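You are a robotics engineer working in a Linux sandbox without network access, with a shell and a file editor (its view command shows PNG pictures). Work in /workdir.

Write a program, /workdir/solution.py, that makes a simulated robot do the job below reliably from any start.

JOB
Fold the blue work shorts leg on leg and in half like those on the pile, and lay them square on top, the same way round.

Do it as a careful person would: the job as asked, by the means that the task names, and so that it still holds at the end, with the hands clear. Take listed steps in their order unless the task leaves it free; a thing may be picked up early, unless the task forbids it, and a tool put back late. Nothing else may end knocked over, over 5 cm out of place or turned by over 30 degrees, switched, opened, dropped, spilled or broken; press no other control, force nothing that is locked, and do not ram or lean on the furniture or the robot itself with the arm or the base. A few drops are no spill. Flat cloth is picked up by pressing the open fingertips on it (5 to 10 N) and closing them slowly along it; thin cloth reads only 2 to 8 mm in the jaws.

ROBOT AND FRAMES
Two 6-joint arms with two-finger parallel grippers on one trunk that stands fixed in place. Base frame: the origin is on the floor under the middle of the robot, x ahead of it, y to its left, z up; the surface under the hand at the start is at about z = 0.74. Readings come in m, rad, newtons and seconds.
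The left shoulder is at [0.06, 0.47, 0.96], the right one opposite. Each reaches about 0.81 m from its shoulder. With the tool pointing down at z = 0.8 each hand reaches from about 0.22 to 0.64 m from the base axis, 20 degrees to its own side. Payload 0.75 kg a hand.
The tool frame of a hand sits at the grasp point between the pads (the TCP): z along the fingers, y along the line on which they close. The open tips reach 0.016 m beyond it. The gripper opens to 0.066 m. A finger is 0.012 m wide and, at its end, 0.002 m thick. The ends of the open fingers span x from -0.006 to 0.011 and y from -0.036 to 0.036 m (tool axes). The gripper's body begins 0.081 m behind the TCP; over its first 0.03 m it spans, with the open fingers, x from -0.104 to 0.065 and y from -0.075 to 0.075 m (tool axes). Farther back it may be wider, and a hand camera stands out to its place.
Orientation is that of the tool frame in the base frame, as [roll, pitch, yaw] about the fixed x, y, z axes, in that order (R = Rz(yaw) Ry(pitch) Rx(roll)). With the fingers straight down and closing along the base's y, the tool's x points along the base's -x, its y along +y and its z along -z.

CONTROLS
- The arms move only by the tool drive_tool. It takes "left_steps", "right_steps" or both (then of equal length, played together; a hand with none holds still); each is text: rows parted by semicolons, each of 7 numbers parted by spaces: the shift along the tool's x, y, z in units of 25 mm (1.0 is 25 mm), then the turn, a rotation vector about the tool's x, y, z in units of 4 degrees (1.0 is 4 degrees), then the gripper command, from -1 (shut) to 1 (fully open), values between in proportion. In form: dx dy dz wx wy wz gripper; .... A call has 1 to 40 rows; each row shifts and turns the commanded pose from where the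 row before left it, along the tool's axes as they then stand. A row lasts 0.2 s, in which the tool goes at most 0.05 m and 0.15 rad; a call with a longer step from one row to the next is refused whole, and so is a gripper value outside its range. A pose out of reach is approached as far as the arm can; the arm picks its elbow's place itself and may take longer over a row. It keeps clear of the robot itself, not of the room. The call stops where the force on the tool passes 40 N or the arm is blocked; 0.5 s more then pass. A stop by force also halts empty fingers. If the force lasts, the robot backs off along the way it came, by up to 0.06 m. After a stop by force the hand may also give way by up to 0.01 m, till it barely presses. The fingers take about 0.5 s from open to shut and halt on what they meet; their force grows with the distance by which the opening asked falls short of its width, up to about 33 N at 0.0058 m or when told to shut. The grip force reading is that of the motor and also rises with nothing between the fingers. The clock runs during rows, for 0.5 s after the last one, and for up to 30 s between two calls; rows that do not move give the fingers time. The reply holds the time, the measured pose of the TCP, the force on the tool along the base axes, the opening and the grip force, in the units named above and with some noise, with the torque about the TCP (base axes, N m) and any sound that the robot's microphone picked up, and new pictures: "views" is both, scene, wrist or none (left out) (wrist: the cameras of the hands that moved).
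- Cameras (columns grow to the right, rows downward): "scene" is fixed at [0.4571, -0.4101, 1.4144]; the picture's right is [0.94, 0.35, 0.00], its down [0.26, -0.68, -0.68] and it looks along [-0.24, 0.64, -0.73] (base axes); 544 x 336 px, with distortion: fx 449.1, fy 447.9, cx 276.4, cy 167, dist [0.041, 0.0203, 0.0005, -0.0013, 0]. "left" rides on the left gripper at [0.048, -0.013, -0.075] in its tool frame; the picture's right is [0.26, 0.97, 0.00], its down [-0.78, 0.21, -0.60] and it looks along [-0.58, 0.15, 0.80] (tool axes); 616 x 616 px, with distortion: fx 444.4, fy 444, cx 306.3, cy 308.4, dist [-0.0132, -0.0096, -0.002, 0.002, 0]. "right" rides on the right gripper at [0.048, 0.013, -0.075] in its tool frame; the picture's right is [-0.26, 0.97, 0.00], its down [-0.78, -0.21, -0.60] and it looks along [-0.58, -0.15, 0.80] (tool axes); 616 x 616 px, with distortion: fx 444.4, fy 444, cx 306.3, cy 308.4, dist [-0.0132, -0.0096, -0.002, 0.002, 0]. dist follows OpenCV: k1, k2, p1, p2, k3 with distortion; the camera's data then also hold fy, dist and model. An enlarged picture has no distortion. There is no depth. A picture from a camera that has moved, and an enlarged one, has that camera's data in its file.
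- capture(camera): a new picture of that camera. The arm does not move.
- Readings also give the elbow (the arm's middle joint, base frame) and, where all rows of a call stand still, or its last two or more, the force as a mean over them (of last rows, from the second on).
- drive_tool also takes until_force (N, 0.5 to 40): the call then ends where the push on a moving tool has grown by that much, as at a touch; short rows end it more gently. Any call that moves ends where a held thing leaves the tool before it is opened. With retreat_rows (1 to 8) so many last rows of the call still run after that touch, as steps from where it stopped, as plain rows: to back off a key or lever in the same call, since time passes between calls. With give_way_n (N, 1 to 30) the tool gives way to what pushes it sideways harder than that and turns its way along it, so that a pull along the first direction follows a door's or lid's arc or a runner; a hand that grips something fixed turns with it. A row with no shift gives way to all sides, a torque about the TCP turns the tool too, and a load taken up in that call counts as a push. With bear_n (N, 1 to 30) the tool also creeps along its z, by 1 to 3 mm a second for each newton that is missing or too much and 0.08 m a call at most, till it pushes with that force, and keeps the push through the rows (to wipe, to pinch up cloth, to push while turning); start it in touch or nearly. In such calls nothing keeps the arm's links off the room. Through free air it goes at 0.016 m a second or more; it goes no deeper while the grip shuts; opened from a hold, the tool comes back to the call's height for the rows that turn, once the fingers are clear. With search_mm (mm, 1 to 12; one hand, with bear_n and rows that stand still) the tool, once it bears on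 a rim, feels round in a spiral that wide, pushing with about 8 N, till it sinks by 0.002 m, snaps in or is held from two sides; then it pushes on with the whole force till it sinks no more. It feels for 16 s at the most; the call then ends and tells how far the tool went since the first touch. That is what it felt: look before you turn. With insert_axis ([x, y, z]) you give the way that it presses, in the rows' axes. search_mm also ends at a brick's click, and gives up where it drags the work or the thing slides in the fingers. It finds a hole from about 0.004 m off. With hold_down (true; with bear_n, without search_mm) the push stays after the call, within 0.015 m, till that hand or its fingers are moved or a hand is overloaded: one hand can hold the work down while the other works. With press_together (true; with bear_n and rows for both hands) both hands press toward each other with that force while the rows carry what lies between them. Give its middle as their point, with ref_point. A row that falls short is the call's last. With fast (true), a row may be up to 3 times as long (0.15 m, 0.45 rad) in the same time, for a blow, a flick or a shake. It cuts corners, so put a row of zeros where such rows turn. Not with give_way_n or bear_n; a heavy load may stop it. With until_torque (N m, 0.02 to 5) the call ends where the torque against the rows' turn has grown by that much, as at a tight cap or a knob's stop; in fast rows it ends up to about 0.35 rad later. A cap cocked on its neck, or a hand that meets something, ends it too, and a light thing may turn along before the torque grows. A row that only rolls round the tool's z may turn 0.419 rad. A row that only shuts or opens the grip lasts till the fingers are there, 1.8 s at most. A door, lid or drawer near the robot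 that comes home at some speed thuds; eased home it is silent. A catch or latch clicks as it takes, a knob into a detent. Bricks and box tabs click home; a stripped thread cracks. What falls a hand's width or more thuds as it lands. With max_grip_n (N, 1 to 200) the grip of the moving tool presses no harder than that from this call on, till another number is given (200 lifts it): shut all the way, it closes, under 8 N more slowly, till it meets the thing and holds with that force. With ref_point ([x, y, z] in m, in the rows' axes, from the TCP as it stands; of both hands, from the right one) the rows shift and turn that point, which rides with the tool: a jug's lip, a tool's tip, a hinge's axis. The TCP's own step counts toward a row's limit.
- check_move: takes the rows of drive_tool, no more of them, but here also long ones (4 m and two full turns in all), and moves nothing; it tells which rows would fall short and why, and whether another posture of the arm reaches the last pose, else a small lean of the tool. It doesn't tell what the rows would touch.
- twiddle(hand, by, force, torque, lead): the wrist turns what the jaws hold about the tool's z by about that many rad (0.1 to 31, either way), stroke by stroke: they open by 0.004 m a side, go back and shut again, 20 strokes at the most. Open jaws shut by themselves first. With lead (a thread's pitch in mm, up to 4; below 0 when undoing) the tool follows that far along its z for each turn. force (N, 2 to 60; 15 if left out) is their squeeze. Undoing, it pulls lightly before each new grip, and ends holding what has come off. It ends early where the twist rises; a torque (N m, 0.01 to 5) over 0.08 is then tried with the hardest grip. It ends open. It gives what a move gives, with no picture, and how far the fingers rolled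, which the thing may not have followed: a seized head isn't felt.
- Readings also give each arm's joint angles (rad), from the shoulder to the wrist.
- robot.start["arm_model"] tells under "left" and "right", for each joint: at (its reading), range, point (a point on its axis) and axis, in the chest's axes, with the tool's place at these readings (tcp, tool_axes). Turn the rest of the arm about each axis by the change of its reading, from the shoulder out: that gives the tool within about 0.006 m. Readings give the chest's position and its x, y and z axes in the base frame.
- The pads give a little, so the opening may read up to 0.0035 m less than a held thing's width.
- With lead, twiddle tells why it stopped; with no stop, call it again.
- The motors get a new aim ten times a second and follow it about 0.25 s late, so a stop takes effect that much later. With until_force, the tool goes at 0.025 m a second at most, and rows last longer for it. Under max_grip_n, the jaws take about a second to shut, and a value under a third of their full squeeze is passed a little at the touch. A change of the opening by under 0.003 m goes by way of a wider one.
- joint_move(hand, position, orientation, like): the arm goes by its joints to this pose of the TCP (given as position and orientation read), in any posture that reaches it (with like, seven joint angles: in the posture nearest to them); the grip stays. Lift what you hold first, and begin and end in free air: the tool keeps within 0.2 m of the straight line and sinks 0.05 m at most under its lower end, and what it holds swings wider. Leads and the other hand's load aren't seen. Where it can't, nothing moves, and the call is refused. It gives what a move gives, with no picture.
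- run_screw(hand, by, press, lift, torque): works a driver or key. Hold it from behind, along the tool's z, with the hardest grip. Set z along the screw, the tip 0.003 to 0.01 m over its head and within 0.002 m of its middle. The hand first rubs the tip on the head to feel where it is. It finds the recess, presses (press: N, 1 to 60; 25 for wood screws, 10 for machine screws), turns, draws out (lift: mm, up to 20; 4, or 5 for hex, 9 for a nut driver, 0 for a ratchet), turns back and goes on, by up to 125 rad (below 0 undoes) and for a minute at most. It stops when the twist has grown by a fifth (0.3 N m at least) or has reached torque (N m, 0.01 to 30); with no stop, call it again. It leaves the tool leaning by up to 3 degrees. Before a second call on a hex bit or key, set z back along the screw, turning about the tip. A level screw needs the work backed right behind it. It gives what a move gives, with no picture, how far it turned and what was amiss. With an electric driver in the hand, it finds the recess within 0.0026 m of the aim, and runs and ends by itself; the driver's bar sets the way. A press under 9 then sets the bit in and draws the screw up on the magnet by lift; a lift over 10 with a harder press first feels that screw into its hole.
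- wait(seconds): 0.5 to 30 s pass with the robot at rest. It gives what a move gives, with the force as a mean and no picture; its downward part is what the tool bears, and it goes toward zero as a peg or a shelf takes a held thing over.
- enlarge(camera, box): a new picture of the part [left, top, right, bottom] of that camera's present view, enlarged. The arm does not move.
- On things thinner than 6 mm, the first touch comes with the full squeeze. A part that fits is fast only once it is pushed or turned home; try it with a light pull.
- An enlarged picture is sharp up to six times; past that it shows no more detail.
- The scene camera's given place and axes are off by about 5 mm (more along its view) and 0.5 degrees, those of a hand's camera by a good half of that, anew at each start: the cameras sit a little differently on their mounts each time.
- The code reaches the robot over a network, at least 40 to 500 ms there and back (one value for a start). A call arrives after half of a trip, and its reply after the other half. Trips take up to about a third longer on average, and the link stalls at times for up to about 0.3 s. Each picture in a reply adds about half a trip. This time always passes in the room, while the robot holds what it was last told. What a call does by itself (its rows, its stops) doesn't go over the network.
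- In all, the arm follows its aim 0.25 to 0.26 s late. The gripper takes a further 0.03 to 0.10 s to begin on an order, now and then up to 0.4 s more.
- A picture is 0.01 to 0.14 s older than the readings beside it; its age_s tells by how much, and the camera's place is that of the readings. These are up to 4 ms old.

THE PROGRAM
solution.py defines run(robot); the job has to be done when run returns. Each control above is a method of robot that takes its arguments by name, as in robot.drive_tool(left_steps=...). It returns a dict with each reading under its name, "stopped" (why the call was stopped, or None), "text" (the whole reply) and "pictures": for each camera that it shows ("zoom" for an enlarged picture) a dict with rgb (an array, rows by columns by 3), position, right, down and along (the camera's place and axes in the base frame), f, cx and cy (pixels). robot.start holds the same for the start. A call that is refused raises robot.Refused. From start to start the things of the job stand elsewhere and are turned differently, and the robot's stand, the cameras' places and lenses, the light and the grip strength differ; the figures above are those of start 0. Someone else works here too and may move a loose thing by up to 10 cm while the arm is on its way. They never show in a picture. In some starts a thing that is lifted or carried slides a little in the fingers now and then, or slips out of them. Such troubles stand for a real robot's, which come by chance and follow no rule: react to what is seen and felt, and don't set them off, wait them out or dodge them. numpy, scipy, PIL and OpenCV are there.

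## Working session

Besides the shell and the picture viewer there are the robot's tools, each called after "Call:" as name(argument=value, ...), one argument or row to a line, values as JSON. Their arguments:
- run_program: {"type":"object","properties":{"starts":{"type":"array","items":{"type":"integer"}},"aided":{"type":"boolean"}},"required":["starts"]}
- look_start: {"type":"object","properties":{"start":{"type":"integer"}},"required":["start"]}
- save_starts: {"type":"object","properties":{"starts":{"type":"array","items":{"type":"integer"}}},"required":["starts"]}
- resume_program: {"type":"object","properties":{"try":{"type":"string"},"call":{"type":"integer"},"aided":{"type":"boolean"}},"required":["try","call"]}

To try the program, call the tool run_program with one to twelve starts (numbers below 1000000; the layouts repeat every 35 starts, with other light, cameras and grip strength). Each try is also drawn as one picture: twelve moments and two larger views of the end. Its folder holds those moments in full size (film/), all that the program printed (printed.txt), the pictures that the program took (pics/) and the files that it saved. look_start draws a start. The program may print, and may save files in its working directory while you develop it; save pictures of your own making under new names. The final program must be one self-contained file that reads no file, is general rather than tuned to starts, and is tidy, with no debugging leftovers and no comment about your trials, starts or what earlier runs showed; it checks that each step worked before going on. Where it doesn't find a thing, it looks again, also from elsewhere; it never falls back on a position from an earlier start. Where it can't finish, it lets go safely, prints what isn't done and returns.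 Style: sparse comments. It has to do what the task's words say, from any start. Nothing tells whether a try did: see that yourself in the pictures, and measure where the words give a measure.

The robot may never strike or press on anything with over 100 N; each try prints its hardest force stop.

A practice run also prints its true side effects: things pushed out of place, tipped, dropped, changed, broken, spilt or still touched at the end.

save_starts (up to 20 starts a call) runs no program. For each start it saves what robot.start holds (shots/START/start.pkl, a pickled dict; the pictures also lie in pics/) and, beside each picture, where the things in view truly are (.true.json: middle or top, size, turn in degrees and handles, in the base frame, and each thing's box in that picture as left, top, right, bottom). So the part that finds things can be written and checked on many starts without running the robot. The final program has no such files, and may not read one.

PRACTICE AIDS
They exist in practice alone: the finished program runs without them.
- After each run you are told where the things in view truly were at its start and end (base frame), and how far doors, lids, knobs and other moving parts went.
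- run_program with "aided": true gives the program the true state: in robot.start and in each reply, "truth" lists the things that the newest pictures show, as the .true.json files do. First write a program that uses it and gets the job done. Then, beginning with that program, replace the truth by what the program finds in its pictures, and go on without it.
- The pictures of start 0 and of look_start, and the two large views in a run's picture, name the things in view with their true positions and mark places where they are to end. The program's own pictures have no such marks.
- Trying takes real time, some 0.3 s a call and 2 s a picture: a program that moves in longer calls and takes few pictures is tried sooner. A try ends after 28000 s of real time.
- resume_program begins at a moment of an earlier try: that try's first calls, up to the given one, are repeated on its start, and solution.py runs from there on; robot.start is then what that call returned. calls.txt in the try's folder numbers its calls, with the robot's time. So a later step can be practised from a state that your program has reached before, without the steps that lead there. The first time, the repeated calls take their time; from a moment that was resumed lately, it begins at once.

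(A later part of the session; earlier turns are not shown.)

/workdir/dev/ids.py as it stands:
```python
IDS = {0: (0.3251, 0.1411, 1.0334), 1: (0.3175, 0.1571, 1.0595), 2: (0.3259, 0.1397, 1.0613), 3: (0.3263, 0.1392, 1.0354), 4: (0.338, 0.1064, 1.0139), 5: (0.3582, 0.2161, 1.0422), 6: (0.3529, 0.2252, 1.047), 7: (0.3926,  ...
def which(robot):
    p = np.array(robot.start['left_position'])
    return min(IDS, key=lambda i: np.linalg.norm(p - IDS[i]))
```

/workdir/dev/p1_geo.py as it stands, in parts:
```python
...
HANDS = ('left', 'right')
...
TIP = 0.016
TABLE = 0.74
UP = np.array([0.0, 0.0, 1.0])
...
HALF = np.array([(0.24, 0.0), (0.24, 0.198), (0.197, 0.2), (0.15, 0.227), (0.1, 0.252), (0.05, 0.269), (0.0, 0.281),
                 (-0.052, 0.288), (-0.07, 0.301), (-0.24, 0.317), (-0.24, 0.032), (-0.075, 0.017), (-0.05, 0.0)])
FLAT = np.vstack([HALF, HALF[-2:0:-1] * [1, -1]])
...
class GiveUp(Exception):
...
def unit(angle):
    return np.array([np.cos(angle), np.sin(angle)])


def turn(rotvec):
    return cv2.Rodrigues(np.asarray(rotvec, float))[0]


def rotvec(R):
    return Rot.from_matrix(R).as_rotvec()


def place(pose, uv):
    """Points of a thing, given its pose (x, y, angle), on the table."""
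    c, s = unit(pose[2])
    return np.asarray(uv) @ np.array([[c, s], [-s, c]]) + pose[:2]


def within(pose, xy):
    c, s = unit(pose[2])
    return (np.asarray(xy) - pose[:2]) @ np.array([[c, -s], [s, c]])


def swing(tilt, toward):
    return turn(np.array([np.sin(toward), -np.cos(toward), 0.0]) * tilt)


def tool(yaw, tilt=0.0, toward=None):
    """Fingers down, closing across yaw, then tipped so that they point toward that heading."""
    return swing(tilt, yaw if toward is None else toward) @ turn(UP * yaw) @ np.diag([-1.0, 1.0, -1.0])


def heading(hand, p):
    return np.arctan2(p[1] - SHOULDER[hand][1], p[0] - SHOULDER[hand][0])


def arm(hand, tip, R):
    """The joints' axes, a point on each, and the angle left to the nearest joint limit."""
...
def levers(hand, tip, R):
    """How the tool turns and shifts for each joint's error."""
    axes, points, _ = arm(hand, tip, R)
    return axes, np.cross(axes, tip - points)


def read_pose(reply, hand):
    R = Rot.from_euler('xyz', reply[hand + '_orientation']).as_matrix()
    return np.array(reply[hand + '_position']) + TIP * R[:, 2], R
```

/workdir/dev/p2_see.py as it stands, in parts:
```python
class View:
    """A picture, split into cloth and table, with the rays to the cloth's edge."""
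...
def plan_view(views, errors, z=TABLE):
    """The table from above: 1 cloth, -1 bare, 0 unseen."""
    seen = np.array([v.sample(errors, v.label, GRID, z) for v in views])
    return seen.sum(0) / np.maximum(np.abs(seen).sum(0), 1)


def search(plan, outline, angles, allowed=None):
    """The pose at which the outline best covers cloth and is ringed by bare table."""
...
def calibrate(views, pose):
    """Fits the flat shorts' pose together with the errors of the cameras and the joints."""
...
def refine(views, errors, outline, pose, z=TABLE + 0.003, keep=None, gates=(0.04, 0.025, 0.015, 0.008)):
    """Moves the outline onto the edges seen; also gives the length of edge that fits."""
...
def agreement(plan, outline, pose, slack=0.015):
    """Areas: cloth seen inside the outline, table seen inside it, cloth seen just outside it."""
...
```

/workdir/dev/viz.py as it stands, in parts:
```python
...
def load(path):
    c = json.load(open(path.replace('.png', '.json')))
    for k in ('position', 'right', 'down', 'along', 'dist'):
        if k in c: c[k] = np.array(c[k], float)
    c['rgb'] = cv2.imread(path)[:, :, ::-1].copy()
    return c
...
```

```bash
cd /workdir; cat > dev/p3_rig.py <<'E'
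class Rig:
    """Moves the fingertips to true poses, allowing for the errors that the pictures revealed."""

    def __init__(self, robot):
        self.robot = robot
        self.last = dict(robot.start)
        self.errors = {'scene': np.zeros(6), 'left': np.zeros(12), 'right': np.zeros(12)}
        self.sent = {h: read_pose(self.last, h) for h in HANDS}
        self.opening = {h: 0.066 if self.width(h) > 0.05 else 0.0 for h in HANDS}
        self.pictured = robot.start

    def width(self, hand):
        return self.last[hand + '_width']

    def correct(self, hand, pose):
        axes, shifts = levers(hand, *pose)
        e = self.errors[hand][6:]
        return pose[0] + e @ shifts, turn(e @ axes) @ pose[1]

    def command(self, hand, pose):
        guess = pose
        for _ in range(2):
            p, R = self.correct(hand, guess)
            guess = guess[0] + pose[0] - p, pose[1] @ R.T @ guess[1]
        return guess

    def at(self, hand):
        return self.correct(hand, read_pose(self.last, hand))

    def goal(self, hand):
        return self.correct(hand, self.sent[hand])

    def room(self, hand, tip, R):
        return arm(hand, *self.command(hand, (np.asarray(tip, float), R)))[2]

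    def lean(self, hand, tip, R, toward=None, most=1.45, need=0.07):
        """The pose tipped as little as brings it within reach."""
        tip = np.asarray(tip, float)
        toward = heading(hand, tip) if toward is None else toward
        best = (-np.inf, R)
        for tilt in sorted(np.arange(-0.7, most, 0.03), key=abs):
            Q = swing(tilt, toward) @ R
            best = max(best, (self.room(hand, tip, Q), Q), key=lambda b: b[0])
            if best[0] >= need:
                break
        if best[0] < 0.02: say('LOW ROOM', hand, tip, round(best[0], 3))  #DBG
        return tip, best[1]

    def views(self):
        return [View(name, self.pictured) for name in self.pictured['pictures']]

    def play(self, paths, openings=None, **options):
        """Sends commanded poses row by row; tells whether all of them ran."""
        count = len(next(iter(paths.values())))
        for first in range(0, count, 40):
            steps = {}
            for hand, path in paths.items():
                rows = []
                for i in range(first, min(first + 40, count)):
                    (p0, R0), (p, R) = self.sent[hand], path[i]
                    if openings and hand in openings:
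                        self.opening[hand] = openings[hand][i]
                    shift = R0.T @ (p - p0 - TIP * (R[:, 2] - R0[:, 2])) / 0.025
                    grip = np.clip(self.opening[hand] / 0.033 - 1, -1, 1)
                    rows.append(' '.join(f'{v:.4f}' for v in (*shift, *np.degrees(rotvec(R0.T @ R)) / 4, grip)))
                    self.sent[hand] = path[i]
                steps[hand + '_steps'] = '; '.join(rows)
            reply = self.robot.drive_tool(**steps, **{k: v for k, v in options.items() if k != 'views' or first + 40 >= count})
            self.last.update(reply)
            if reply.get('pictures'):
                self.pictured = reply
            note(self, reply, paths)  #DBG
            if reply['stopped'] or 'reach' in reply['text']:
                self.sent.update({h: read_pose(self.last, h) for h in paths})
                return False
        return True

    def go(self, ways, step=0.045, openings=None, rest=0, **options):
        """Takes each hand through its list of poses, both in step."""
        ways = {h: list(way) for h, way in ways.items()}
        for _ in range(3):
            paths, leg = {h: [] for h in ways}, []
            now = {h: self.goal(h) for h in ways}
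            for k in range(max(map(len, ways.values()))):
                to = {h: way[min(k, len(way) - 1)] for h, way in ways.items()}
                spin = {h: rotvec(now[h][1].T @ to[h][1]) for h in ways}
                need = max(max(np.linalg.norm(to[h][0] - now[h][0]) / step, np.linalg.norm(spin[h]) / 0.13) for h in ways)
                count = max(1, int(np.ceil(need - 1e-3)))
                leg += [k] * count
                for h in ways:
                    paths[h] += [self.command(h, (now[h][0] + (to[h][0] - now[h][0]) * t, now[h][1] @ turn(spin[h] * t)))
                                 for t in np.arange(1, count + 1) / count]
                now = to
            if self.play({h: path + path[-1:] * rest for h, path in paths.items()},
                         {h: [w] * (len(leg) + rest) for h, w in (openings or {}).items()}, **options):
                return True
            if 'force' in str(self.last['stopped']):
                break
            reached = np.argmin(sum(np.linalg.norm([p - self.sent[h][0] for p, _ in paths[h]], axis=1) for h in ways))
            ways = {h: way[min(leg[reached] + 1, len(way) - 1):] for h, way in ways.items()}
        return False

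    def slip(self, hand, sag=0.0):
        """Takes up the gap between where the hand was sent and where it came to rest."""
        p, R = self.sent[hand]
        self.sent[hand] = (read_pose(self.last, hand)[0] + UP * sag, R)

    def hover(self, grips, height, **options):
        return self.go({h: [g.pose(self, h, height)] for h, g in grips.items()}, openings={h: g.opening for h, g in grips.items()}, **options)

    def pinch(self, grips, **options):
        """From a hover: presses the fingertips on the cloth, closes them and lifts a little."""
        for h in grips:
            self.slip(h, (self.sent[h][0] - read_pose(self.last, h)[0])[2])
        self.hover(grips, -0.006, step=0.02)
        say('   landed', {h: ((self.at(h)[0] - g.pose(self, h, 0)[0]) * 1000).round().tolist() for h, g in grips.items()})  #DBG
        force = max(g.force for g in grips.values())
        count = int(np.ceil(max(g.opening for g in grips.values()) / 0.008))
        share = np.r_[0, 0, 0, np.arange(1, count + 1) / count, 1, 1]
        self.play({h: [(self.sent[h][0] + g.shift() * s + UP * 1e-4 * i, self.sent[h][1]) for i, s in enumerate(share)] for h, g in grips.items()},
                  {h: g.opening * (1 - share) for h, g in grips.items()}, bear_n=force)
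        held = {h: self.at(h)[0] for h in grips}
        self.go({h: [(self.goal(h)[0] + UP * 0.03 - 0.03 * self.goal(h)[1][:, 2], self.goal(h)[1])] for h in grips}, step=0.03, **options)
        for h in grips:
            self.slip(h, 0.008)
        return held

    def release(self, hands, opening=0.03, rise=0.07, **options):
        self.play({h: [self.sent[h]] * 2 for h in hands}, {h: [opening] * 2 for h in hands})
        self.go({h: [(self.goal(h)[0] + UP * rise, self.goal(h)[1])] for h in hands}, step=0.03, **options)


class Grip:
    """A pinch across an edge: one finger stays on the cloth at a spot, the other closes in from outside."""

    def __init__(self, spot, outward, yaw, opening, force, level=TABLE, tilt=0.0, share=1.0):
        self.spot, self.yaw, self.opening, self.force, self.level, self.tilt, self.share = spot, yaw, opening, force, level, tilt, share
        across = unit(yaw + np.pi / 2)
        self.outward = np.r_[across * np.sign(across @ outward), 0.0]

    def shift(self):
        return -self.outward * self.opening / 2 * self.share

    def pose(self, rig, hand, height):
        middle = np.r_[self.spot, self.level] + self.outward * self.opening / 2
        _, R = rig.lean(hand, middle - UP * 0.015, tool(self.yaw, self.tilt), self.yaw, 0.86 - self.tilt)
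        lowest = R[:, 0] * (0.0025 - 0.0085 * np.clip(4 * R[2, 0], -1, 1))
        return middle + UP * height - lowest, R


E
cat > dev/dbg.py <<'E'
import pickle, time
np.set_printoptions(precision=3, suppress=True, linewidth=170)
LOG = open('log.txt', 'w'); CALLS = []; KEEP = {}
def say(*a): print(*a, file=LOG, flush=True)
def note(rig, reply, paths):
    import inspect
    tag = next(f.function for f in inspect.stack(0)[2:] if f.function not in ('go', 'hover', 'play', '<dictcomp>'))
    CALLS.append((tag, {k: v for k, v in reply.items() if k != 'pictures'}))
    for l in reply['text'].split('\n'):
        if any(w in l for w in ('reach', 'stop', 'sound', 'left the')): say('   !!', l[:150])
    for h in paths:
        p, R = rig.at(h)
        say(f"#{len(CALLS)} [{reply['time_s']:.1f}] {tag} {h[0]} p={p} e={((p - rig.goal(h)[0]) * 1000).round()} tilt={np.degrees(np.arccos(-R[2, 2])):.0f} F={reply[h + '_force']} w={reply[h + '_width']}")
    if reply.get('pictures'):
        KEEP.setdefault('pics', []).append((len(CALLS), tag, {**{k: v for k, v in reply.items() if k != 'pictures'}, 'pictures': {n: {**p, 'rgb': cv2.imencode('.jpg', p['rgb'], [1, 96])[1]} for n, p in reply['pictures'].items()}}))
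    KEEP['errors'] = rig.errors
def dump():
    pickle.dump((CALLS, KEEP), open('log.pkl', 'wb'))
E
cat > dev/p4_survey.py <<'E'
OUTLOOKS = [(0.36, 0.2, 1.08, -0.7, -0.25), (0.5, 0.15, 1.02, 0.0, -0.35), (0.33, 0.3, 1.05, -1.4, 0.0), (0.3, 0.16, 0.92, -0.5, 0.3)]


def outlook(rig, x, y, z, yaw, tilt, middle=0.0):
    """Both hands look at the table from mirrored poses."""
    ways = {h: [rig.lean(h, (x, middle + s * y, z), tool(s * yaw, tilt))] for h, s in zip(HANDS, (1, -1))}
    rig.go(ways, openings=dict.fromkeys(HANDS, 0.066), rest=1, views='wrist')
    return rig.views()


def survey(rig):
    """Finds the flat shorts, and from them the errors of the arms and cameras."""
    views = rig.views()
    for attempt in range(3):
        for x, y, z, yaw, tilt in OUTLOOKS:
            views += outlook(rig, x, y, z + 0.03 * attempt, yaw, tilt)
        pose, errors = calibrate(views, search(plan_view(views, rig.errors), FLAT, np.arange(-0.6, 0.61, 0.1)))
        covered, bare, _ = agreement(plan_view(views, errors), FLAT, pose)
        worst = max(agreement(plan_view([v], errors), FLAT, pose, 0.01)[1] for v in views if v.name in HANDS)
        say('SURVEY', pose, covered, bare, worst, np.degrees(errors['left'][6:]).round(1), np.degrees(errors['right'][6:]).round(1))  #DBG
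        if covered > 0.18 and worst < 0.0015:
            rig.errors = errors
            return pose
        views = []
    raise GiveUp('the flat shorts were not found')


E
cat > dev/e9.py <<'E'
# H: material, side inset; W: u, material; force; slack; bulge
PLAN = {31: (0.03, 0.012, 0.13, 0.025, 14, 0.0), 20: (0.03, 0.012, 0.13, 0.025, 14, 0.02), 11: (0.045, 0.012, 0.13, 0.04, 14, 0.0), 26: (0.02, 0.012, 0.13, 0.018, 14, 0.0),
        24: (0.03, 0.012, 0.08, 0.025, 14, 0.0), 12: (0.03, 0.02, 0.16, 0.025, 14, 0.0), 21: (0.03, 0.012, 0.13, 0.025, 19, 0.0), 17: (0.045, 0.012, 0.08, 0.025, 19, 0.02),
        7: (0.02, 0.012, 0.08, 0.018, 10, 0.0), 28: (0.03, 0.008, 0.16, 0.018, 14, 0.02), 10: (0.045, 0.02, 0.10, 0.04, 19, 0.0), 3: (0.03, 0.012, 0.10, 0.03, 10, -0.01)}
def half_width(u): return np.interp(u, HALF[9:0:-1, 0], HALF[9:0:-1, 1])
def side_point(u, sign):
    slope = (half_width(u + 0.02) - half_width(u - 0.02)) / 0.04
    n = np.array([-slope, sign]); return np.array([u, sign * half_width(u)]), n / np.linalg.norm(n)
def angle(v): return np.arctan2(v[1], v[0])
def wrap(a): return (a + np.pi) % (2 * np.pi) - np.pi
def edge_grip(hand, pose, point, normal, depth, force, near=None, **kw):
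    spot = place(pose, point - depth * normal); out = place([0, 0, pose[2]], normal)
    near = heading(hand, spot) if near is None else near
    yaw = near + wrap(2 * (angle(out) + np.pi / 2 - near)) / 2
    return Grip(spot, out, yaw, min(0.066, depth + 0.014), force, **kw)
def shift(rig, pose, goal):
    mid = place(pose, [-0.02, 0]); d = goal - pose[:2]; way = within([0, 0, pose[2]], d)
    us = np.arange(-0.04, 0.17, 0.005)
    u = min(us, key=lambda u: abs(wrap(angle(side_point(u, -1)[0] - [-0.02, 0]) - angle(way))))
    point, normal = side_point(u, -1)
    if angle(way) > -0.6: point, normal = np.array([0.24, 0.26 * np.tan(angle(way))]), np.array([1.0, 0])
    g = {'right': edge_grip('right', pose, point, normal, 0.04, 14)}
    if normal[0] == 1: g['right'] = Grip(place(pose, point - [0.03, -0.03]), np.array([0, -1.0]), 0.3, 0.066, 14, share=0)
    say('SHIFT', d, point)
    rig.hover(g, 0.12); rig.hover(g, 0.025); held = rig.pinch(g)['right']; R = rig.goal('right')[1]
    at = lambda t, z: rig.lean('right', np.r_[held[:2] + t * d, z], R)
    rig.go({'right': [at(0.1, 0.81), at(1.15, 0.815), at(1.15, 0.79)]}, step=0.025, views='both')
    rig.release(['right'])
    views = outlook(rig, 0.38, 0.19, 1.06, -0.7, -0.25, -0.02)
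    guess = search(plan_view(views, rig.errors), FLAT, np.arange(-0.4, 0.41, 0.05))
    pose, n = refine(views, rig.errors, FLAT, guess, keep=lambda uv: uv[:, 1] > -0.1); say('AFTER SHIFT', pose, n)
    return pose
def fold(rig, pose, mH, iH, uW, mW, force, slack):
    def grips(pose):
        return {'right': edge_grip('right', pose, np.array([-0.24, 0.315 - iH]), np.array([-1.0, 0]), mH, force, tilt=0.6), 'left': edge_grip('left', pose, *side_point(uW, 1), mW, force)}
    g = grips(pose); rig.hover(g, 0.16); rig.hover(g, 0.025, views='both')
    p2, n = refine(rig.views(), rig.errors, FLAT, pose, keep=lambda uv: uv[:, 1] > -0.1); say('AT HOVER', (p2 - pose) * 1000, n)
    held = rig.pinch(g, views='both'); uv = {h: within(pose, g[h].spot) for h in HANDS}; say('GRIPS', uv, {h: within(pose, held[h][:2]) for h in HANDS}, [rig.width(h) for h in HANDS])
    R0 = {h: rig.goal(h)[1] for h in HANDS}; end = np.array([0.44, 0.12, 0.1]); KEEP['end'] = end
    def at(t, shape):
        frame = pose + (end - pose) * t; o = {}
        for h, s in zip(HANDS, (-1, 1)):
            v, z = shape(uv[h][1]); p = np.r_[place(frame, [uv[h][0] + s * slack / 2, v]), TABLE + 0.012 + z]
            o[h] = rig.lean(h, p, turn(UP * (frame[2] - pose[2])) @ R0[h])
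        return o
    hang = lambda a: lambda s: (a * np.arcsinh(s / a), np.hypot(a, s) - a)
    arc = lambda q, b=0.3, up=0.0: lambda s: (q * s, up + 0.95 * s * (b * np.sqrt(1 - min(1, q * q)) + (1 - b) * (1 - abs(q))))
    W = lambda *pts: {h: [p[h] for p in pts] for h in HANDS}
    rig.go(W(at(0, hang(0.6)), at(0, hang(0.15)), at(0.5, hang(0.15)), at(1, hang(0.15))), step=0.025, views='both')
    rig.go(W(at(1, arc(0.35)), at(1, arc(0))), step=0.03, views='both')
    rig.go(W(at(1, arc(-0.3)), at(1, arc(-0.6))), step=0.03, views='both')
    rig.go(W(at(1, arc(-0.85)), at(1, arc(-0.97, up=0.01))), step=0.025, views='both')
    rig.release(HANDS)
    outlook(rig, 0.36, 0.2, 1.08, -0.7, -0.25); outlook(rig, 0.5, 0.15, 1.02, 0.0, -0.35)
def run(robot):
    rig = Rig(robot); t0 = time.time()
    try:
        pose = survey(rig)
        pose = shift(rig, pose, np.array([0.495, -0.105]))
        fold(rig, pose, *PLAN[which(robot)])
    except GiveUp as e: print('QUIT', e)
    finally: print('real', round(time.time() - t0), 'sim', rig.last['time_s']); dump()
E
cat > dev/fake2.py <<'E'
"""kinematic dry run with rendered flat scene: python3 dev/fake2.py START"""
import sys, pickle, os, json, numpy as np, importlib.util, cv2, time
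from scipy.spatial.transform import Rotation as Rot
os.makedirs('/tmp/fk', exist_ok=True); os.chdir('/tmp/fk')
spec = importlib.util.spec_from_file_location('s', '/workdir/solution.py'); S = importlib.util.module_from_spec(spec); spec.loader.exec_module(S)
class Rb:
    class Refused(Exception): pass
    def __init__(s, n):
        s.start = pickle.load(open(f'/workdir/shots/{n}/start.pkl', 'rb')); s.st = dict(s.start); s.st.pop('pictures')
        C = np.array([t for t in json.load(open(f'/workdir/shots/{n}/pics/000_right.true.json'))['things'] if 'corners' in t][0]['corners'])[:, :2]
        s.polys = [(S.place([*(C.max(0) + C.min(0)) / 2, 0], S.FLAT), 0.743)]; s.mount = {}; s.cam = s.start['pictures']
        for h in S.HANDS:
            p, R = S.read_pose(s.start, h); c = s.cam[h]; s.mount[h] = (R.T @ (c['position'] - p), R.T @ np.array([c['right'], c['down'], c['along']]).T)
        s.start['pictures'] = {n: s.pic(n) for n in s.cam}
    def pic(s, n):
        c = dict(s.cam[n]); c['dist'] = np.zeros(5)
        if n in S.HANDS:
            p, R = S.read_pose(s.st, n); c['position'] = p + R @ s.mount[n][0]; c['right'], c['down'], c['along'] = (R @ s.mount[n][1]).T
        H, W = c['rgb'].shape[:2]; im = np.zeros((H, W, 3), 'u1'); im[:] = (220, 180, 130)
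        for P, z in s.polys:
            P = np.vstack([a + (b - a) * np.linspace(0, 1, 20)[:, None] for a, b in zip(P, np.roll(P, -1, 0))])
            d = np.c_[P, np.full(len(P), z)] - c['position']; zz = np.maximum(d @ c['along'], 0.01)
            cv2.fillPoly(im, [np.round(8 * np.c_[c['cx'] + c['f'] * (d @ c['right']) / zz, c['cy'] + c['fy'] * (d @ c['down']) / zz]).astype('i4')], (70, 90, 140), shift=3)
        c['rgb'] = im; return c
    def drive_tool(s, **k):
        n = 0
        for h in S.HANDS:
            if h + '_steps' not in k: continue
            p = np.array(s.st[h + '_position']); R = Rot.from_euler('xyz', s.st[h + '_orientation']).as_matrix()
            rows = np.array([[float(v) for v in r.split()] for r in k[h + '_steps'].split(';')]); n = len(rows); low = 9
            assert n <= 40
            for r in rows:
                assert np.linalg.norm(r[:3]) * 0.025 <= 0.0501 and np.radians(4 * np.linalg.norm(r[3:6])) <= 0.1501 and abs(r[6]) <= 1, r
                p = p + R @ r[:3] * 0.025; R = R @ Rot.from_rotvec(np.radians(4 * r[3:6])).as_matrix(); low = min(low, S.arm(h, p + 0.016 * R[:, 2], R)[2])
            if low < 0.0: S.say('ROW OUT', h, low)
            s.st[h + '_position'] = list(p); s.st[h + '_orientation'] = list(Rot.from_matrix(R).as_euler('xyz')); s.st[h + '_width'] = max(0.007, (r[6] + 1) * 0.033)
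        s.st['time_s'] += 0.2 * n + 0.8; s.st['text'] = ''; r = dict(s.st)
        if k.get('views'): r['pictures'] = {n: s.pic(n) for n in s.cam if (n + '_steps' in k) or (n == 'scene' and k['views'] != 'wrist')}
        return r
if __name__ == '__main__':
    r = Rb(int(sys.argv[1])); S.FAKE = r
    if hasattr(S, 'shift'):
        o = S.outlook; t0 = S.shift
        def shift(rig, pose, goal):
            r.polys = [(S.place([*goal, 0], S.FLAT), 0.743)]; return t0(rig, pose, goal)
        S.shift = shift
    t = time.time(); S.run(r); os.system("grep -E 'OUT|LOW' log.txt | head -6")
E
cat > dev/mk.sh <<'E'
cd /workdir; cat dev/p1_geo.py dev/dbg.py dev/ids.py dev/p2_see.py dev/p3_rig.py dev/p4_survey.py "$@" > solution.py
E
sh dev/mk.sh dev/e9.py; for s in 31 20 11 26 24 12 21 17 7 28 10 3; do echo $s; python3 dev/fake2.py $s; grep SHIFT /tmp/fk/log.txt | head -1; done; cat /tmp/fk/log.txt | cut -c1-130 | tail -42
```

```text
31
ROW OUT left -0.21021643987105804
ROW OUT right -0.034275577549310654
ROW OUT right -0.3543170861416445
real 3 sim 56.400000000000006
SHIFT [ 0.025 -0.145] [ 0.03  -0.274]
20
real 3 sim 54.4
SHIFT [ 0.075 -0.195] [ 0.08  -0.259]
11
ROW OUT right -0.02714980871536793
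ROW OUT left -0.21467190398665165
real 3 sim 57.6
SHIFT [ 0.075 -0.045] [ 0.24  -0.157]
26
LOW ROOM right [ 0.735 -0.087  0.815] 0.016
LOW ROOM right [ 0.735 -0.087  0.79 ] -0.045
ROW OUT right -0.065564930861153
ROW OUT right -0.06556493086115278
ROW OUT right -0.006686100212700774
ROW OUT left -0.20256437382578968
real 3 sim 57.800000000000004
SHIFT [0.076 0.005] [0.24  0.016]
24
ROW OUT left -0.22956876666388665
real 3 sim 56.6
SHIFT [ 0.075 -0.195] [ 0.08  -0.259]
12
LOW ROOM left [ 0.606 -0.058  0.78 ] -0.004
ROW OUT left -0.024551304107996774
ROW OUT left -0.024551304107996774
real 3 sim 56.60000000000001
SHIFT [ 0.025 -0.145] [ 0.03  -0.274]
21
ROW OUT right -0.1544873391337423
ROW OUT left -0.21119744713519278
real 3 sim 56.800000000000004
SHIFT [ 0.075 -0.095] [ 0.16  -0.221]
17
ROW OUT right -0.16698280323117115
ROW OUT left -0.22899177838198598
LOW ROOM right [0.234 0.318 0.94 ] -0.037
ROW OUT right -0.04193251037611811
real 3 sim 57.400000000000006
SHIFT [ 0.076 -0.095] [ 0.16  -0.221]
7
ROW OUT left -0.22305853975326456
real 3 sim 56.0
SHIFT [ 0.025 -0.145] [ 0.03  -0.274]
28
ROW OUT right -0.21127734928496716
LOW ROOM right [0.219 0.319 0.944] 0.016
LOW ROOM left [ 0.6   -0.064  0.78 ] -0.004
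ROW OUT left -0.02376284581167698
ROW OUT left -0.02376284581167698
real 3 sim 56.800000000000004
SHIFT [ 0.075 -0.095] [ 0.155 -0.224]
10
real 3 sim 55.0
SHIFT [ 0.075 -0.095] [ 0.155 -0.224]
3
ROW OUT right -0.21082857540868788
ROW OUT left -0.2631061082026141
real 3 sim 56.6
SHIFT [ 0.075 -0.095] [ 0.155 -0.224]
#6 [13.8] shift r p=[ 0.57  -0.222  0.765] e=[ 0.  0. -0.] tilt=1 F=[0.6, 0.1, -0.9] w=0.054001200000000006
#7 [15.0] pinch r p=[ 0.57  -0.222  0.734] e=[-0. -0. -0.] tilt=1 F=[0.6, 0.1, -0.9] w=0.054001200000000006
   landed {'right': [-0.0, -0.0, -6.0]}
#8 [18.2] pinch r p=[ 0.557 -0.198  0.735] e=[-0.  0. -0.] tilt=1 F=[0.6, 0.1, -0.9] w=0.007
#9 [19.4] pinch r p=[ 0.557 -0.198  0.795] e=[-0. -0. -0.] tilt=1 F=[0.6, 0.1, -0.9] w=0.007
#10 [21.8] shift r p=[ 0.644 -0.307  0.782] e=[-0. -0. -8.] tilt=2 F=[0.6, 0.1, -0.9] w=0.007
#11 [23.0] release r p=[ 0.644 -0.307  0.782] e=[-0. -0. -8.] tilt=2 F=[0.6, 0.1, -0.9] w=0.0300003
ROW OUT right -0.21082857540868788
#12 [24.4] release r p=[ 0.644 -0.307  0.852] e=[-0. -0. -8.] tilt=2 F=[0.6, 0.1, -0.9] w=0.0300003
#13 [27.0] outlook l p=[0.38 0.17 1.06] e=[ 0.  0. -0.] tilt=15 F=[-0.6, -0.4, -0.5] w=0.066
#13 [27.0] outlook r p=[ 0.38  -0.21   1.052] e=[-0. -0. -8.] tilt=15 F=[0.6, 0.1, -0.9] w=0.066
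AFTER SHIFT [ 0.495 -0.105 -0.001] 1.6400000000000001
ROW OUT left -0.2631061082026141
#14 [30.0] fold r p=[0.263 0.207 0.899] e=[-0. -0. -8.] tilt=42 F=[0.6, 0.1, -0.9] w=0.0439989
#14 [30.0] fold l p=[0.6   0.136 0.902] e=[ 0. -0. -0.] tilt=11 F=[-0.6, -0.4, -0.5] w=0.0439989
#15 [31.4] fold r p=[0.263 0.207 0.764] e=[-0. -0. -8.] tilt=42 F=[0.6, 0.1, -0.9] w=0.0439989
#15 [31.4] fold l p=[0.6   0.136 0.767] e=[ 0. -0. -0.] tilt=11 F=[-0.6, -0.4, -0.5] w=0.0439989
AT HOVER [0.032 0.039 0.686] 1.24
#16 [32.6] pinch r p=[0.263 0.207 0.733] e=[-0. -0. -8.] tilt=42 F=[0.6, 0.1, -0.9] w=0.0439989
#16 [32.6] pinch l p=[0.6   0.136 0.736] e=[-0. -0. -0.] tilt=11 F=[-0.6, -0.4, -0.5] w=0.0439989
   landed {'right': [-0.0, -0.0, -14.0], 'left': [-0.0, -0.0, -6.0]}
#17 [35.6] pinch r p=[0.285 0.207 0.734] e=[-0. -0. -8.] tilt=42 F=[0.6, 0.1, -0.9] w=0.007
#17 [35.6] pinch l p=[0.592 0.116 0.737] e=[-0. -0. -0.] tilt=11 F=[-0.6, -0.4, -0.5] w=0.007
#18 [36.8] pinch r p=[0.285 0.186 0.787] e=[ 0.  0. -8.] tilt=42 F=[0.6, 0.1, -0.9] w=0.007
#18 [36.8] pinch l p=[0.586 0.118 0.796] e=[-0. -0. -0.] tilt=11 F=[-0.6, -0.4, -0.5] w=0.007
GRIPS {'left': array([0.088, 0.224]), 'right': array([-0.21 ,  0.303])} {'left': array([0.097, 0.221]), 'right': array([-0.21 ,  0
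#19 [41.2] fold l p=[0.515 0.307 0.864] e=[-0. -0. -8.] tilt=11 F=[-0.6, -0.4, -0.5] w=0.007
#19 [41.2] fold r p=[0.205 0.314 0.931] e=[ 0. -2. -9.] tilt=75 F=[0.6, 0.1, -0.9] w=0.007
#20 [44.0] fold l p=[0.533 0.129 0.957] e=[-0.  0. -8.] tilt=11 F=[-0.6, -0.4, -0.5] w=0.007
#20 [44.0] fold r p=[0.227 0.111 1.028] e=[  1.  12. -12.] tilt=42 F=[0.6, 0.1, -0.9] w=0.007
#21 [46.4] fold l p=[ 0.546 -0.005  0.855] e=[-0.  0. -8.] tilt=26 F=[-0.6, -0.4, -0.5] w=0.007
#21 [46.4] fold r p=[ 0.245 -0.059  0.893] e=[ 0. 24. -8.] tilt=42 F=[0.6, 0.1, -0.9] w=0.007
#22 [48.8] fold l p=[ 0.555 -0.087  0.774] e=[-0. -0. -8.] tilt=52 F=[-0.6, -0.4, -0.5] w=0.007
#22 [48.8] fold r p=[ 0.255 -0.162  0.784] e=[-0. 32. -5.] tilt=36 F=[0.6, 0.1, -0.9] w=0.007
#23 [50.0] release l p=[ 0.555 -0.087  0.774] e=[-0. -0. -8.] tilt=52 F=[-0.6, -0.4, -0.5] w=0.0300003
#23 [50.0] release r p=[ 0.255 -0.162  0.784] e=[-0. 32. -5.] tilt=36 F=[0.6, 0.1, -0.9] w=0.0300003
#24 [51.4] release l p=[ 0.555 -0.087  0.844] e=[-0. -0. -8.] tilt=52 F=[-0.6, -0.4, -0.5] w=0.0300003
#24 [51.4] release r p=[ 0.255 -0.161  0.851] e=[ 0. 33. -8.] tilt=36 F=[0.6, 0.1, -0.9] w=0.0300003
#25 [54.4] outlook l p=[0.36  0.2   1.072] e=[-0.  0. -8.] tilt=15 F=[-0.6, -0.4, -0.5] w=0.066
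#25 [54.4] outlook r p=[ 0.337 -0.163  1.006] e=[-23.  37. -74.] tilt=15 F=[0.6, 0.1, -0.9] w=0.066
#26 [56.6] outlook l p=[0.5   0.15  1.012] e=[-0.  0. -8.] tilt=12 F=[-0.6, -0.4, -0.5] w=0.066
#26 [56.6] outlook r p=[ 0.368 -0.156  0.991] e=[-132.   -6.  -29.] tilt=12 F=[0.6, 0.1, -0.9] w=0.066Traceback (most recent call last):
  File "/workdir/dev/fake2.py", line 47, in <module>
    t = time.time(); S.run(r); os.system("grep -E 'OUT|LOW' log.txt | head -6")
                     ~~~~~^^^
  File "/workdir/solution.py", line 523, in run
    fold(rig, pose, *PLAN[which(robot)])
    ~~~~^^^^^^^^^^^^^^^^^^^^^^^^^^^^^^^^
  File "/workdir/solution.py", line 517, in fold
    outlook(rig, 0.36, 0.2, 1.08, -0.7, -0.25); outlook(rig, 0.5, 0.15, 1.02, 0.0, -0.35)
                                                ~~~~~~~^^^^^^^^^^^^^^^^^^^^^^^^^^^^^^^^^^
  File "/workdir/solution.py", line 443, in outlook
    rig.go(ways, openings=dict.fromkeys(HANDS, 0.066), rest=1, views='wrist')
    ~~~~~~^^^^^^^^^^^^^^^^^^^^^^^^^^^^^^^^^^^^^^^^^^^^^^^^^^^^^^^^^^^^^^^^^^^
  File "/workdir/solution.py", line 380, in go
    if self.play({h: path + path[-1:] * rest for h, path in paths.items()},
       ~~~~~~~~~^^^^^^^^^^^^^^^^^^^^^^^^^^^^^^^^^^^^^^^^^^^^^^^^^^^^^^^^^^^
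                 {h: [w] * (len(leg) + rest) for h, w in (openings or {}).items()}, **options):
                 ^^^^^^^^^^^^^^^^^^^^^^^^^^^^^^^^^^^^^^^^^^^^^^^^^^^^^^^^^^^^^^^^^^^^^^^^^^^^^
  File "/workdir/solution.py", line 354, in play
    reply = self.robot.drive_tool(**steps, **{k: v for k, v in options.items() if k != 'views' or first + 40 >= count})
  File "/workdir/dev/fake2.py", line 33, in drive_tool
    assert np.linalg.norm(r[:3]) * 0.025 <= 0.0501 and np.radians(4 * np.linalg.norm(r[3:6])) <= 0.1501 and abs(r[6]) <= 1, r
           ^^^^^^^^^^^^^^^^^^^^^^^^^^^^^^^^^^^^^^^^^^^^^^^^^^^^^^^^^^^^^^^^^^^^^^^^^^^^^^^^^^^^^^^^^^^^^^^^^^^^^^^^^^^^^^^
AssertionError: [-0.683 -0.529 -1.954 -0.718 -0.614  1.5    1.   ]
Traceback (most recent call last):
  File "/workdir/dev/fake2.py", line 47, in <module>
    t = time.time(); S.run(r); os.system("grep -E 'OUT|LOW' log.txt | head -6")
                     ~~~~~^^^
  File "/workdir/solution.py", line 523, in run
    fold(rig, pose, *PLAN[which(robot)])
    ~~~~^^^^^^^^^^^^^^^^^^^^^^^^^^^^^^^^
  File "/workdir/solution.py", line 517, in fold
    outlook(rig, 0.36, 0.2, 1.08, -0.7, -0.25); outlook(rig, 0.5, 0.15, 1.02, 0.0, -0.35)
                                                ~~~~~~~^^^^^^^^^^^^^^^^^^^^^^^^^^^^^^^^^^
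  File "/workdir/solution.py", line 443, in outlook
    rig.go(ways, openings=dict.fromkeys(HANDS, 0.066), rest=1, views='wrist')
    ~~~~~~^^^^^^^^^^^^^^^^^^^^^^^^^^^^^^^^^^^^^^^^^^^^^^^^^^^^^^^^^^^^^^^^^^^
  File "/workdir/solution.py", line 380, in go
    if self.play({h: path + path[-1:] * rest for h, path in paths.items()},
       ~~~~~~~~~^^^^^^^^^^^^^^^^^^^^^^^^^^^^^^^^^^^^^^^^^^^^^^^^^^^^^^^^^^^
  File "/workdir/solution.py", line 354, in play
    reply = self.robot.drive_tool(**steps, **{k: v for k, v in options.items() if k != 'views' or first + 40 >= count})
  File "/workdir/dev/fake2.py", line 33, in drive_tool
    assert np.linalg.norm(r[:3]) * 0.025 <= 0.0501 and np.radians(4 * np.linalg.norm(r[3:6])) <= 0.1501 and abs(r[6]) <= 1, r
           ^^^^^^^^^^^^^^^^^^^^^^^^^^^^^^^^^^^^^^^^^^^^^^^^^^^^^^^^^^^^^^^^^^^^^^^^^^^^^^^^^^^^^^^^^^^^^^^^^^^^^^^^^^^^^^^
AssertionError: [-1.925  0.098  1.215 -0.719 -0.614  1.503  1.   ]
```

```bash
cd /workdir; ls dev runs; wc -l dev/*.py; cat dev/mk.sh; cat dev/p1_geo.py
```

```text
dev:
base0.py
base1.py
base2.py
dbg.py
e1.py
e2.py
e3.py
e4.py
e5.py
e6.py
e7.py
e8.py
e9.py
fake.py
fake2.py
ids.py
mk.sh
mont.py
p1_geo.py
p2_see.py
p3_rig.py
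p4_survey.py
see0.py
viz.py

runs:
002_start1
004_start11
005_start11
006_start10
006_start20
006_start6
006_start9
007_start10
007_start20
007_start3
007_start6
007_start9
008_start0
008_start10
008_start13
008_start16
008_start17
008_start2
008_start21
008_start22
008_start3
008_start4
009_start1
009_start11
009_start17
009_start20
009_start24
009_start31
009_start32
009_start34
009_start5
009_start7
010_start1
010_start11
010_start15
010_start20
010_start24
010_start26
010_start31
010_start32
010_start34
010_start5
011_start1
011_start11
011_start16
011_start17
011_start20
011_start24
011_start31
011_start32
011_start34
011_start5
   76 dev/base0.py
   63 dev/base1.py
  132 dev/base2.py
   18 dev/dbg.py
   25 dev/e1.py
   27 dev/e2.py
   37 dev/e3.py
   64 dev/e4.py
   38 dev/e5.py
  121 dev/e6.py
   41 dev/e7.py
   70 dev/e8.py
   62 dev/e9.py
   32 dev/fake.py
   47 dev/fake2.py
    4 dev/ids.py
   16 dev/mont.py
   90 dev/p1_geo.py
  174 dev/p2_see.py
  150 dev/p3_rig.py
   27 dev/p4_survey.py
   32 dev/see0.py
   29 dev/viz.py
 1375 total
cd /workdir; cat dev/p1_geo.py dev/dbg.py dev/ids.py dev/p2_see.py dev/p3_rig.py dev/p4_survey.py "$@" > solution.py
import numpy as np
import cv2
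from scipy.optimize import least_squares
from scipy.spatial.transform import Rotation as Rot

HANDS = ('left', 'right')
SHOULDER = {'left': np.array([0.06, 0.47, 0.96]), 'right': np.array([0.06, -0.47, 0.96])}
TIP = 0.016
TABLE = 0.74
UP = np.array([0.0, 0.0, 1.0])

# Outlines: u runs from the hems to the waist, v to the left.
HALF = np.array([(0.24, 0.0), (0.24, 0.198), (0.197, 0.2), (0.15, 0.227), (0.1, 0.252), (0.05, 0.269), (0.0, 0.281),
                 (-0.052, 0.288), (-0.07, 0.301), (-0.24, 0.317), (-0.24, 0.032), (-0.075, 0.017), (-0.05, 0.0)])
FLAT = np.vstack([HALF, HALF[-2:0:-1] * [1, -1]])
STRIP = HALF[::-1] * [1, -1]


class GiveUp(Exception):
    pass


def unit(angle):
    return np.array([np.cos(angle), np.sin(angle)])


def turn(rotvec):
    return cv2.Rodrigues(np.asarray(rotvec, float))[0]


def rotvec(R):
    return Rot.from_matrix(R).as_rotvec()


def place(pose, uv):
    """Points of a thing, given its pose (x, y, angle), on the table."""
    c, s = unit(pose[2])
    return np.asarray(uv) @ np.array([[c, s], [-s, c]]) + pose[:2]


def within(pose, xy):
    c, s = unit(pose[2])
    return (np.asarray(xy) - pose[:2]) @ np.array([[c, -s], [s, c]])


def swing(tilt, toward):
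    return turn(np.array([np.sin(toward), -np.cos(toward), 0.0]) * tilt)


def tool(yaw, tilt=0.0, toward=None):
    """Fingers down, closing across yaw, then tipped so that they point toward that heading."""
    return swing(tilt, yaw if toward is None else toward) @ turn(UP * yaw) @ np.diag([-1.0, 1.0, -1.0])


def heading(hand, p):
    return np.arctan2(p[1] - SHOULDER[hand][1], p[0] - SHOULDER[hand][0])


def arm(hand, tip, R):
    """The joints' axes, a point on each, and the angle left to the nearest joint limit."""
    upper, fore, crank = 0.3059, 0.3, 0.1974
    base, z = SHOULDER[hand], R[:, 2]
    wrist = tip - (0.2 + TIP) * z
    w = wrist - base
    r, d = np.hypot(w[0], w[1]), np.linalg.norm(w)
    out = np.array([w[0] / r, w[1] / r, 0.0])
    side = np.array([-out[1], out[0], 0.0])
    lift = np.arctan2(r, w[2]) - np.arccos(np.clip((upper ** 2 + d * d - fore ** 2) / (2 * upper * d), -1, 1))
    bend = np.pi - np.arccos(np.clip((upper ** 2 + fore ** 2 - d * d) / (2 * upper * fore), -1, 1))
    elbow = base + upper * (np.sin(lift) * out + np.cos(lift) * UP)
    along = np.sin(lift + bend) * out + np.cos(lift + bend) * UP
    under = np.cos(lift + bend) * out - np.sin(lift + bend) * UP
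    pitch = np.cross(along, z)
    pitch /= np.linalg.norm(pitch) + 1e-9
    room = min(under @ z - 0.1, 1.2217 + crank - lift, bend - 0.2, 2.199 - np.arccos(np.clip(along @ z, -1, 1)), 2.9 - bend)
    room -= 10 * max(0.0, d - upper - fore)
    return np.array([UP, side, side, along, pitch, z]), np.array([base, base, elbow, wrist, wrist, wrist]), room


def levers(hand, tip, R):
    """How the tool turns and shifts for each joint's error."""
    axes, points, _ = arm(hand, tip, R)
    return axes, np.cross(axes, tip - points)


def read_pose(reply, hand):
    R = Rot.from_euler('xyz', reply[hand + '_orientation']).as_matrix()
    return np.array(reply[hand + '_position']) + TIP * R[:, 2], R
```

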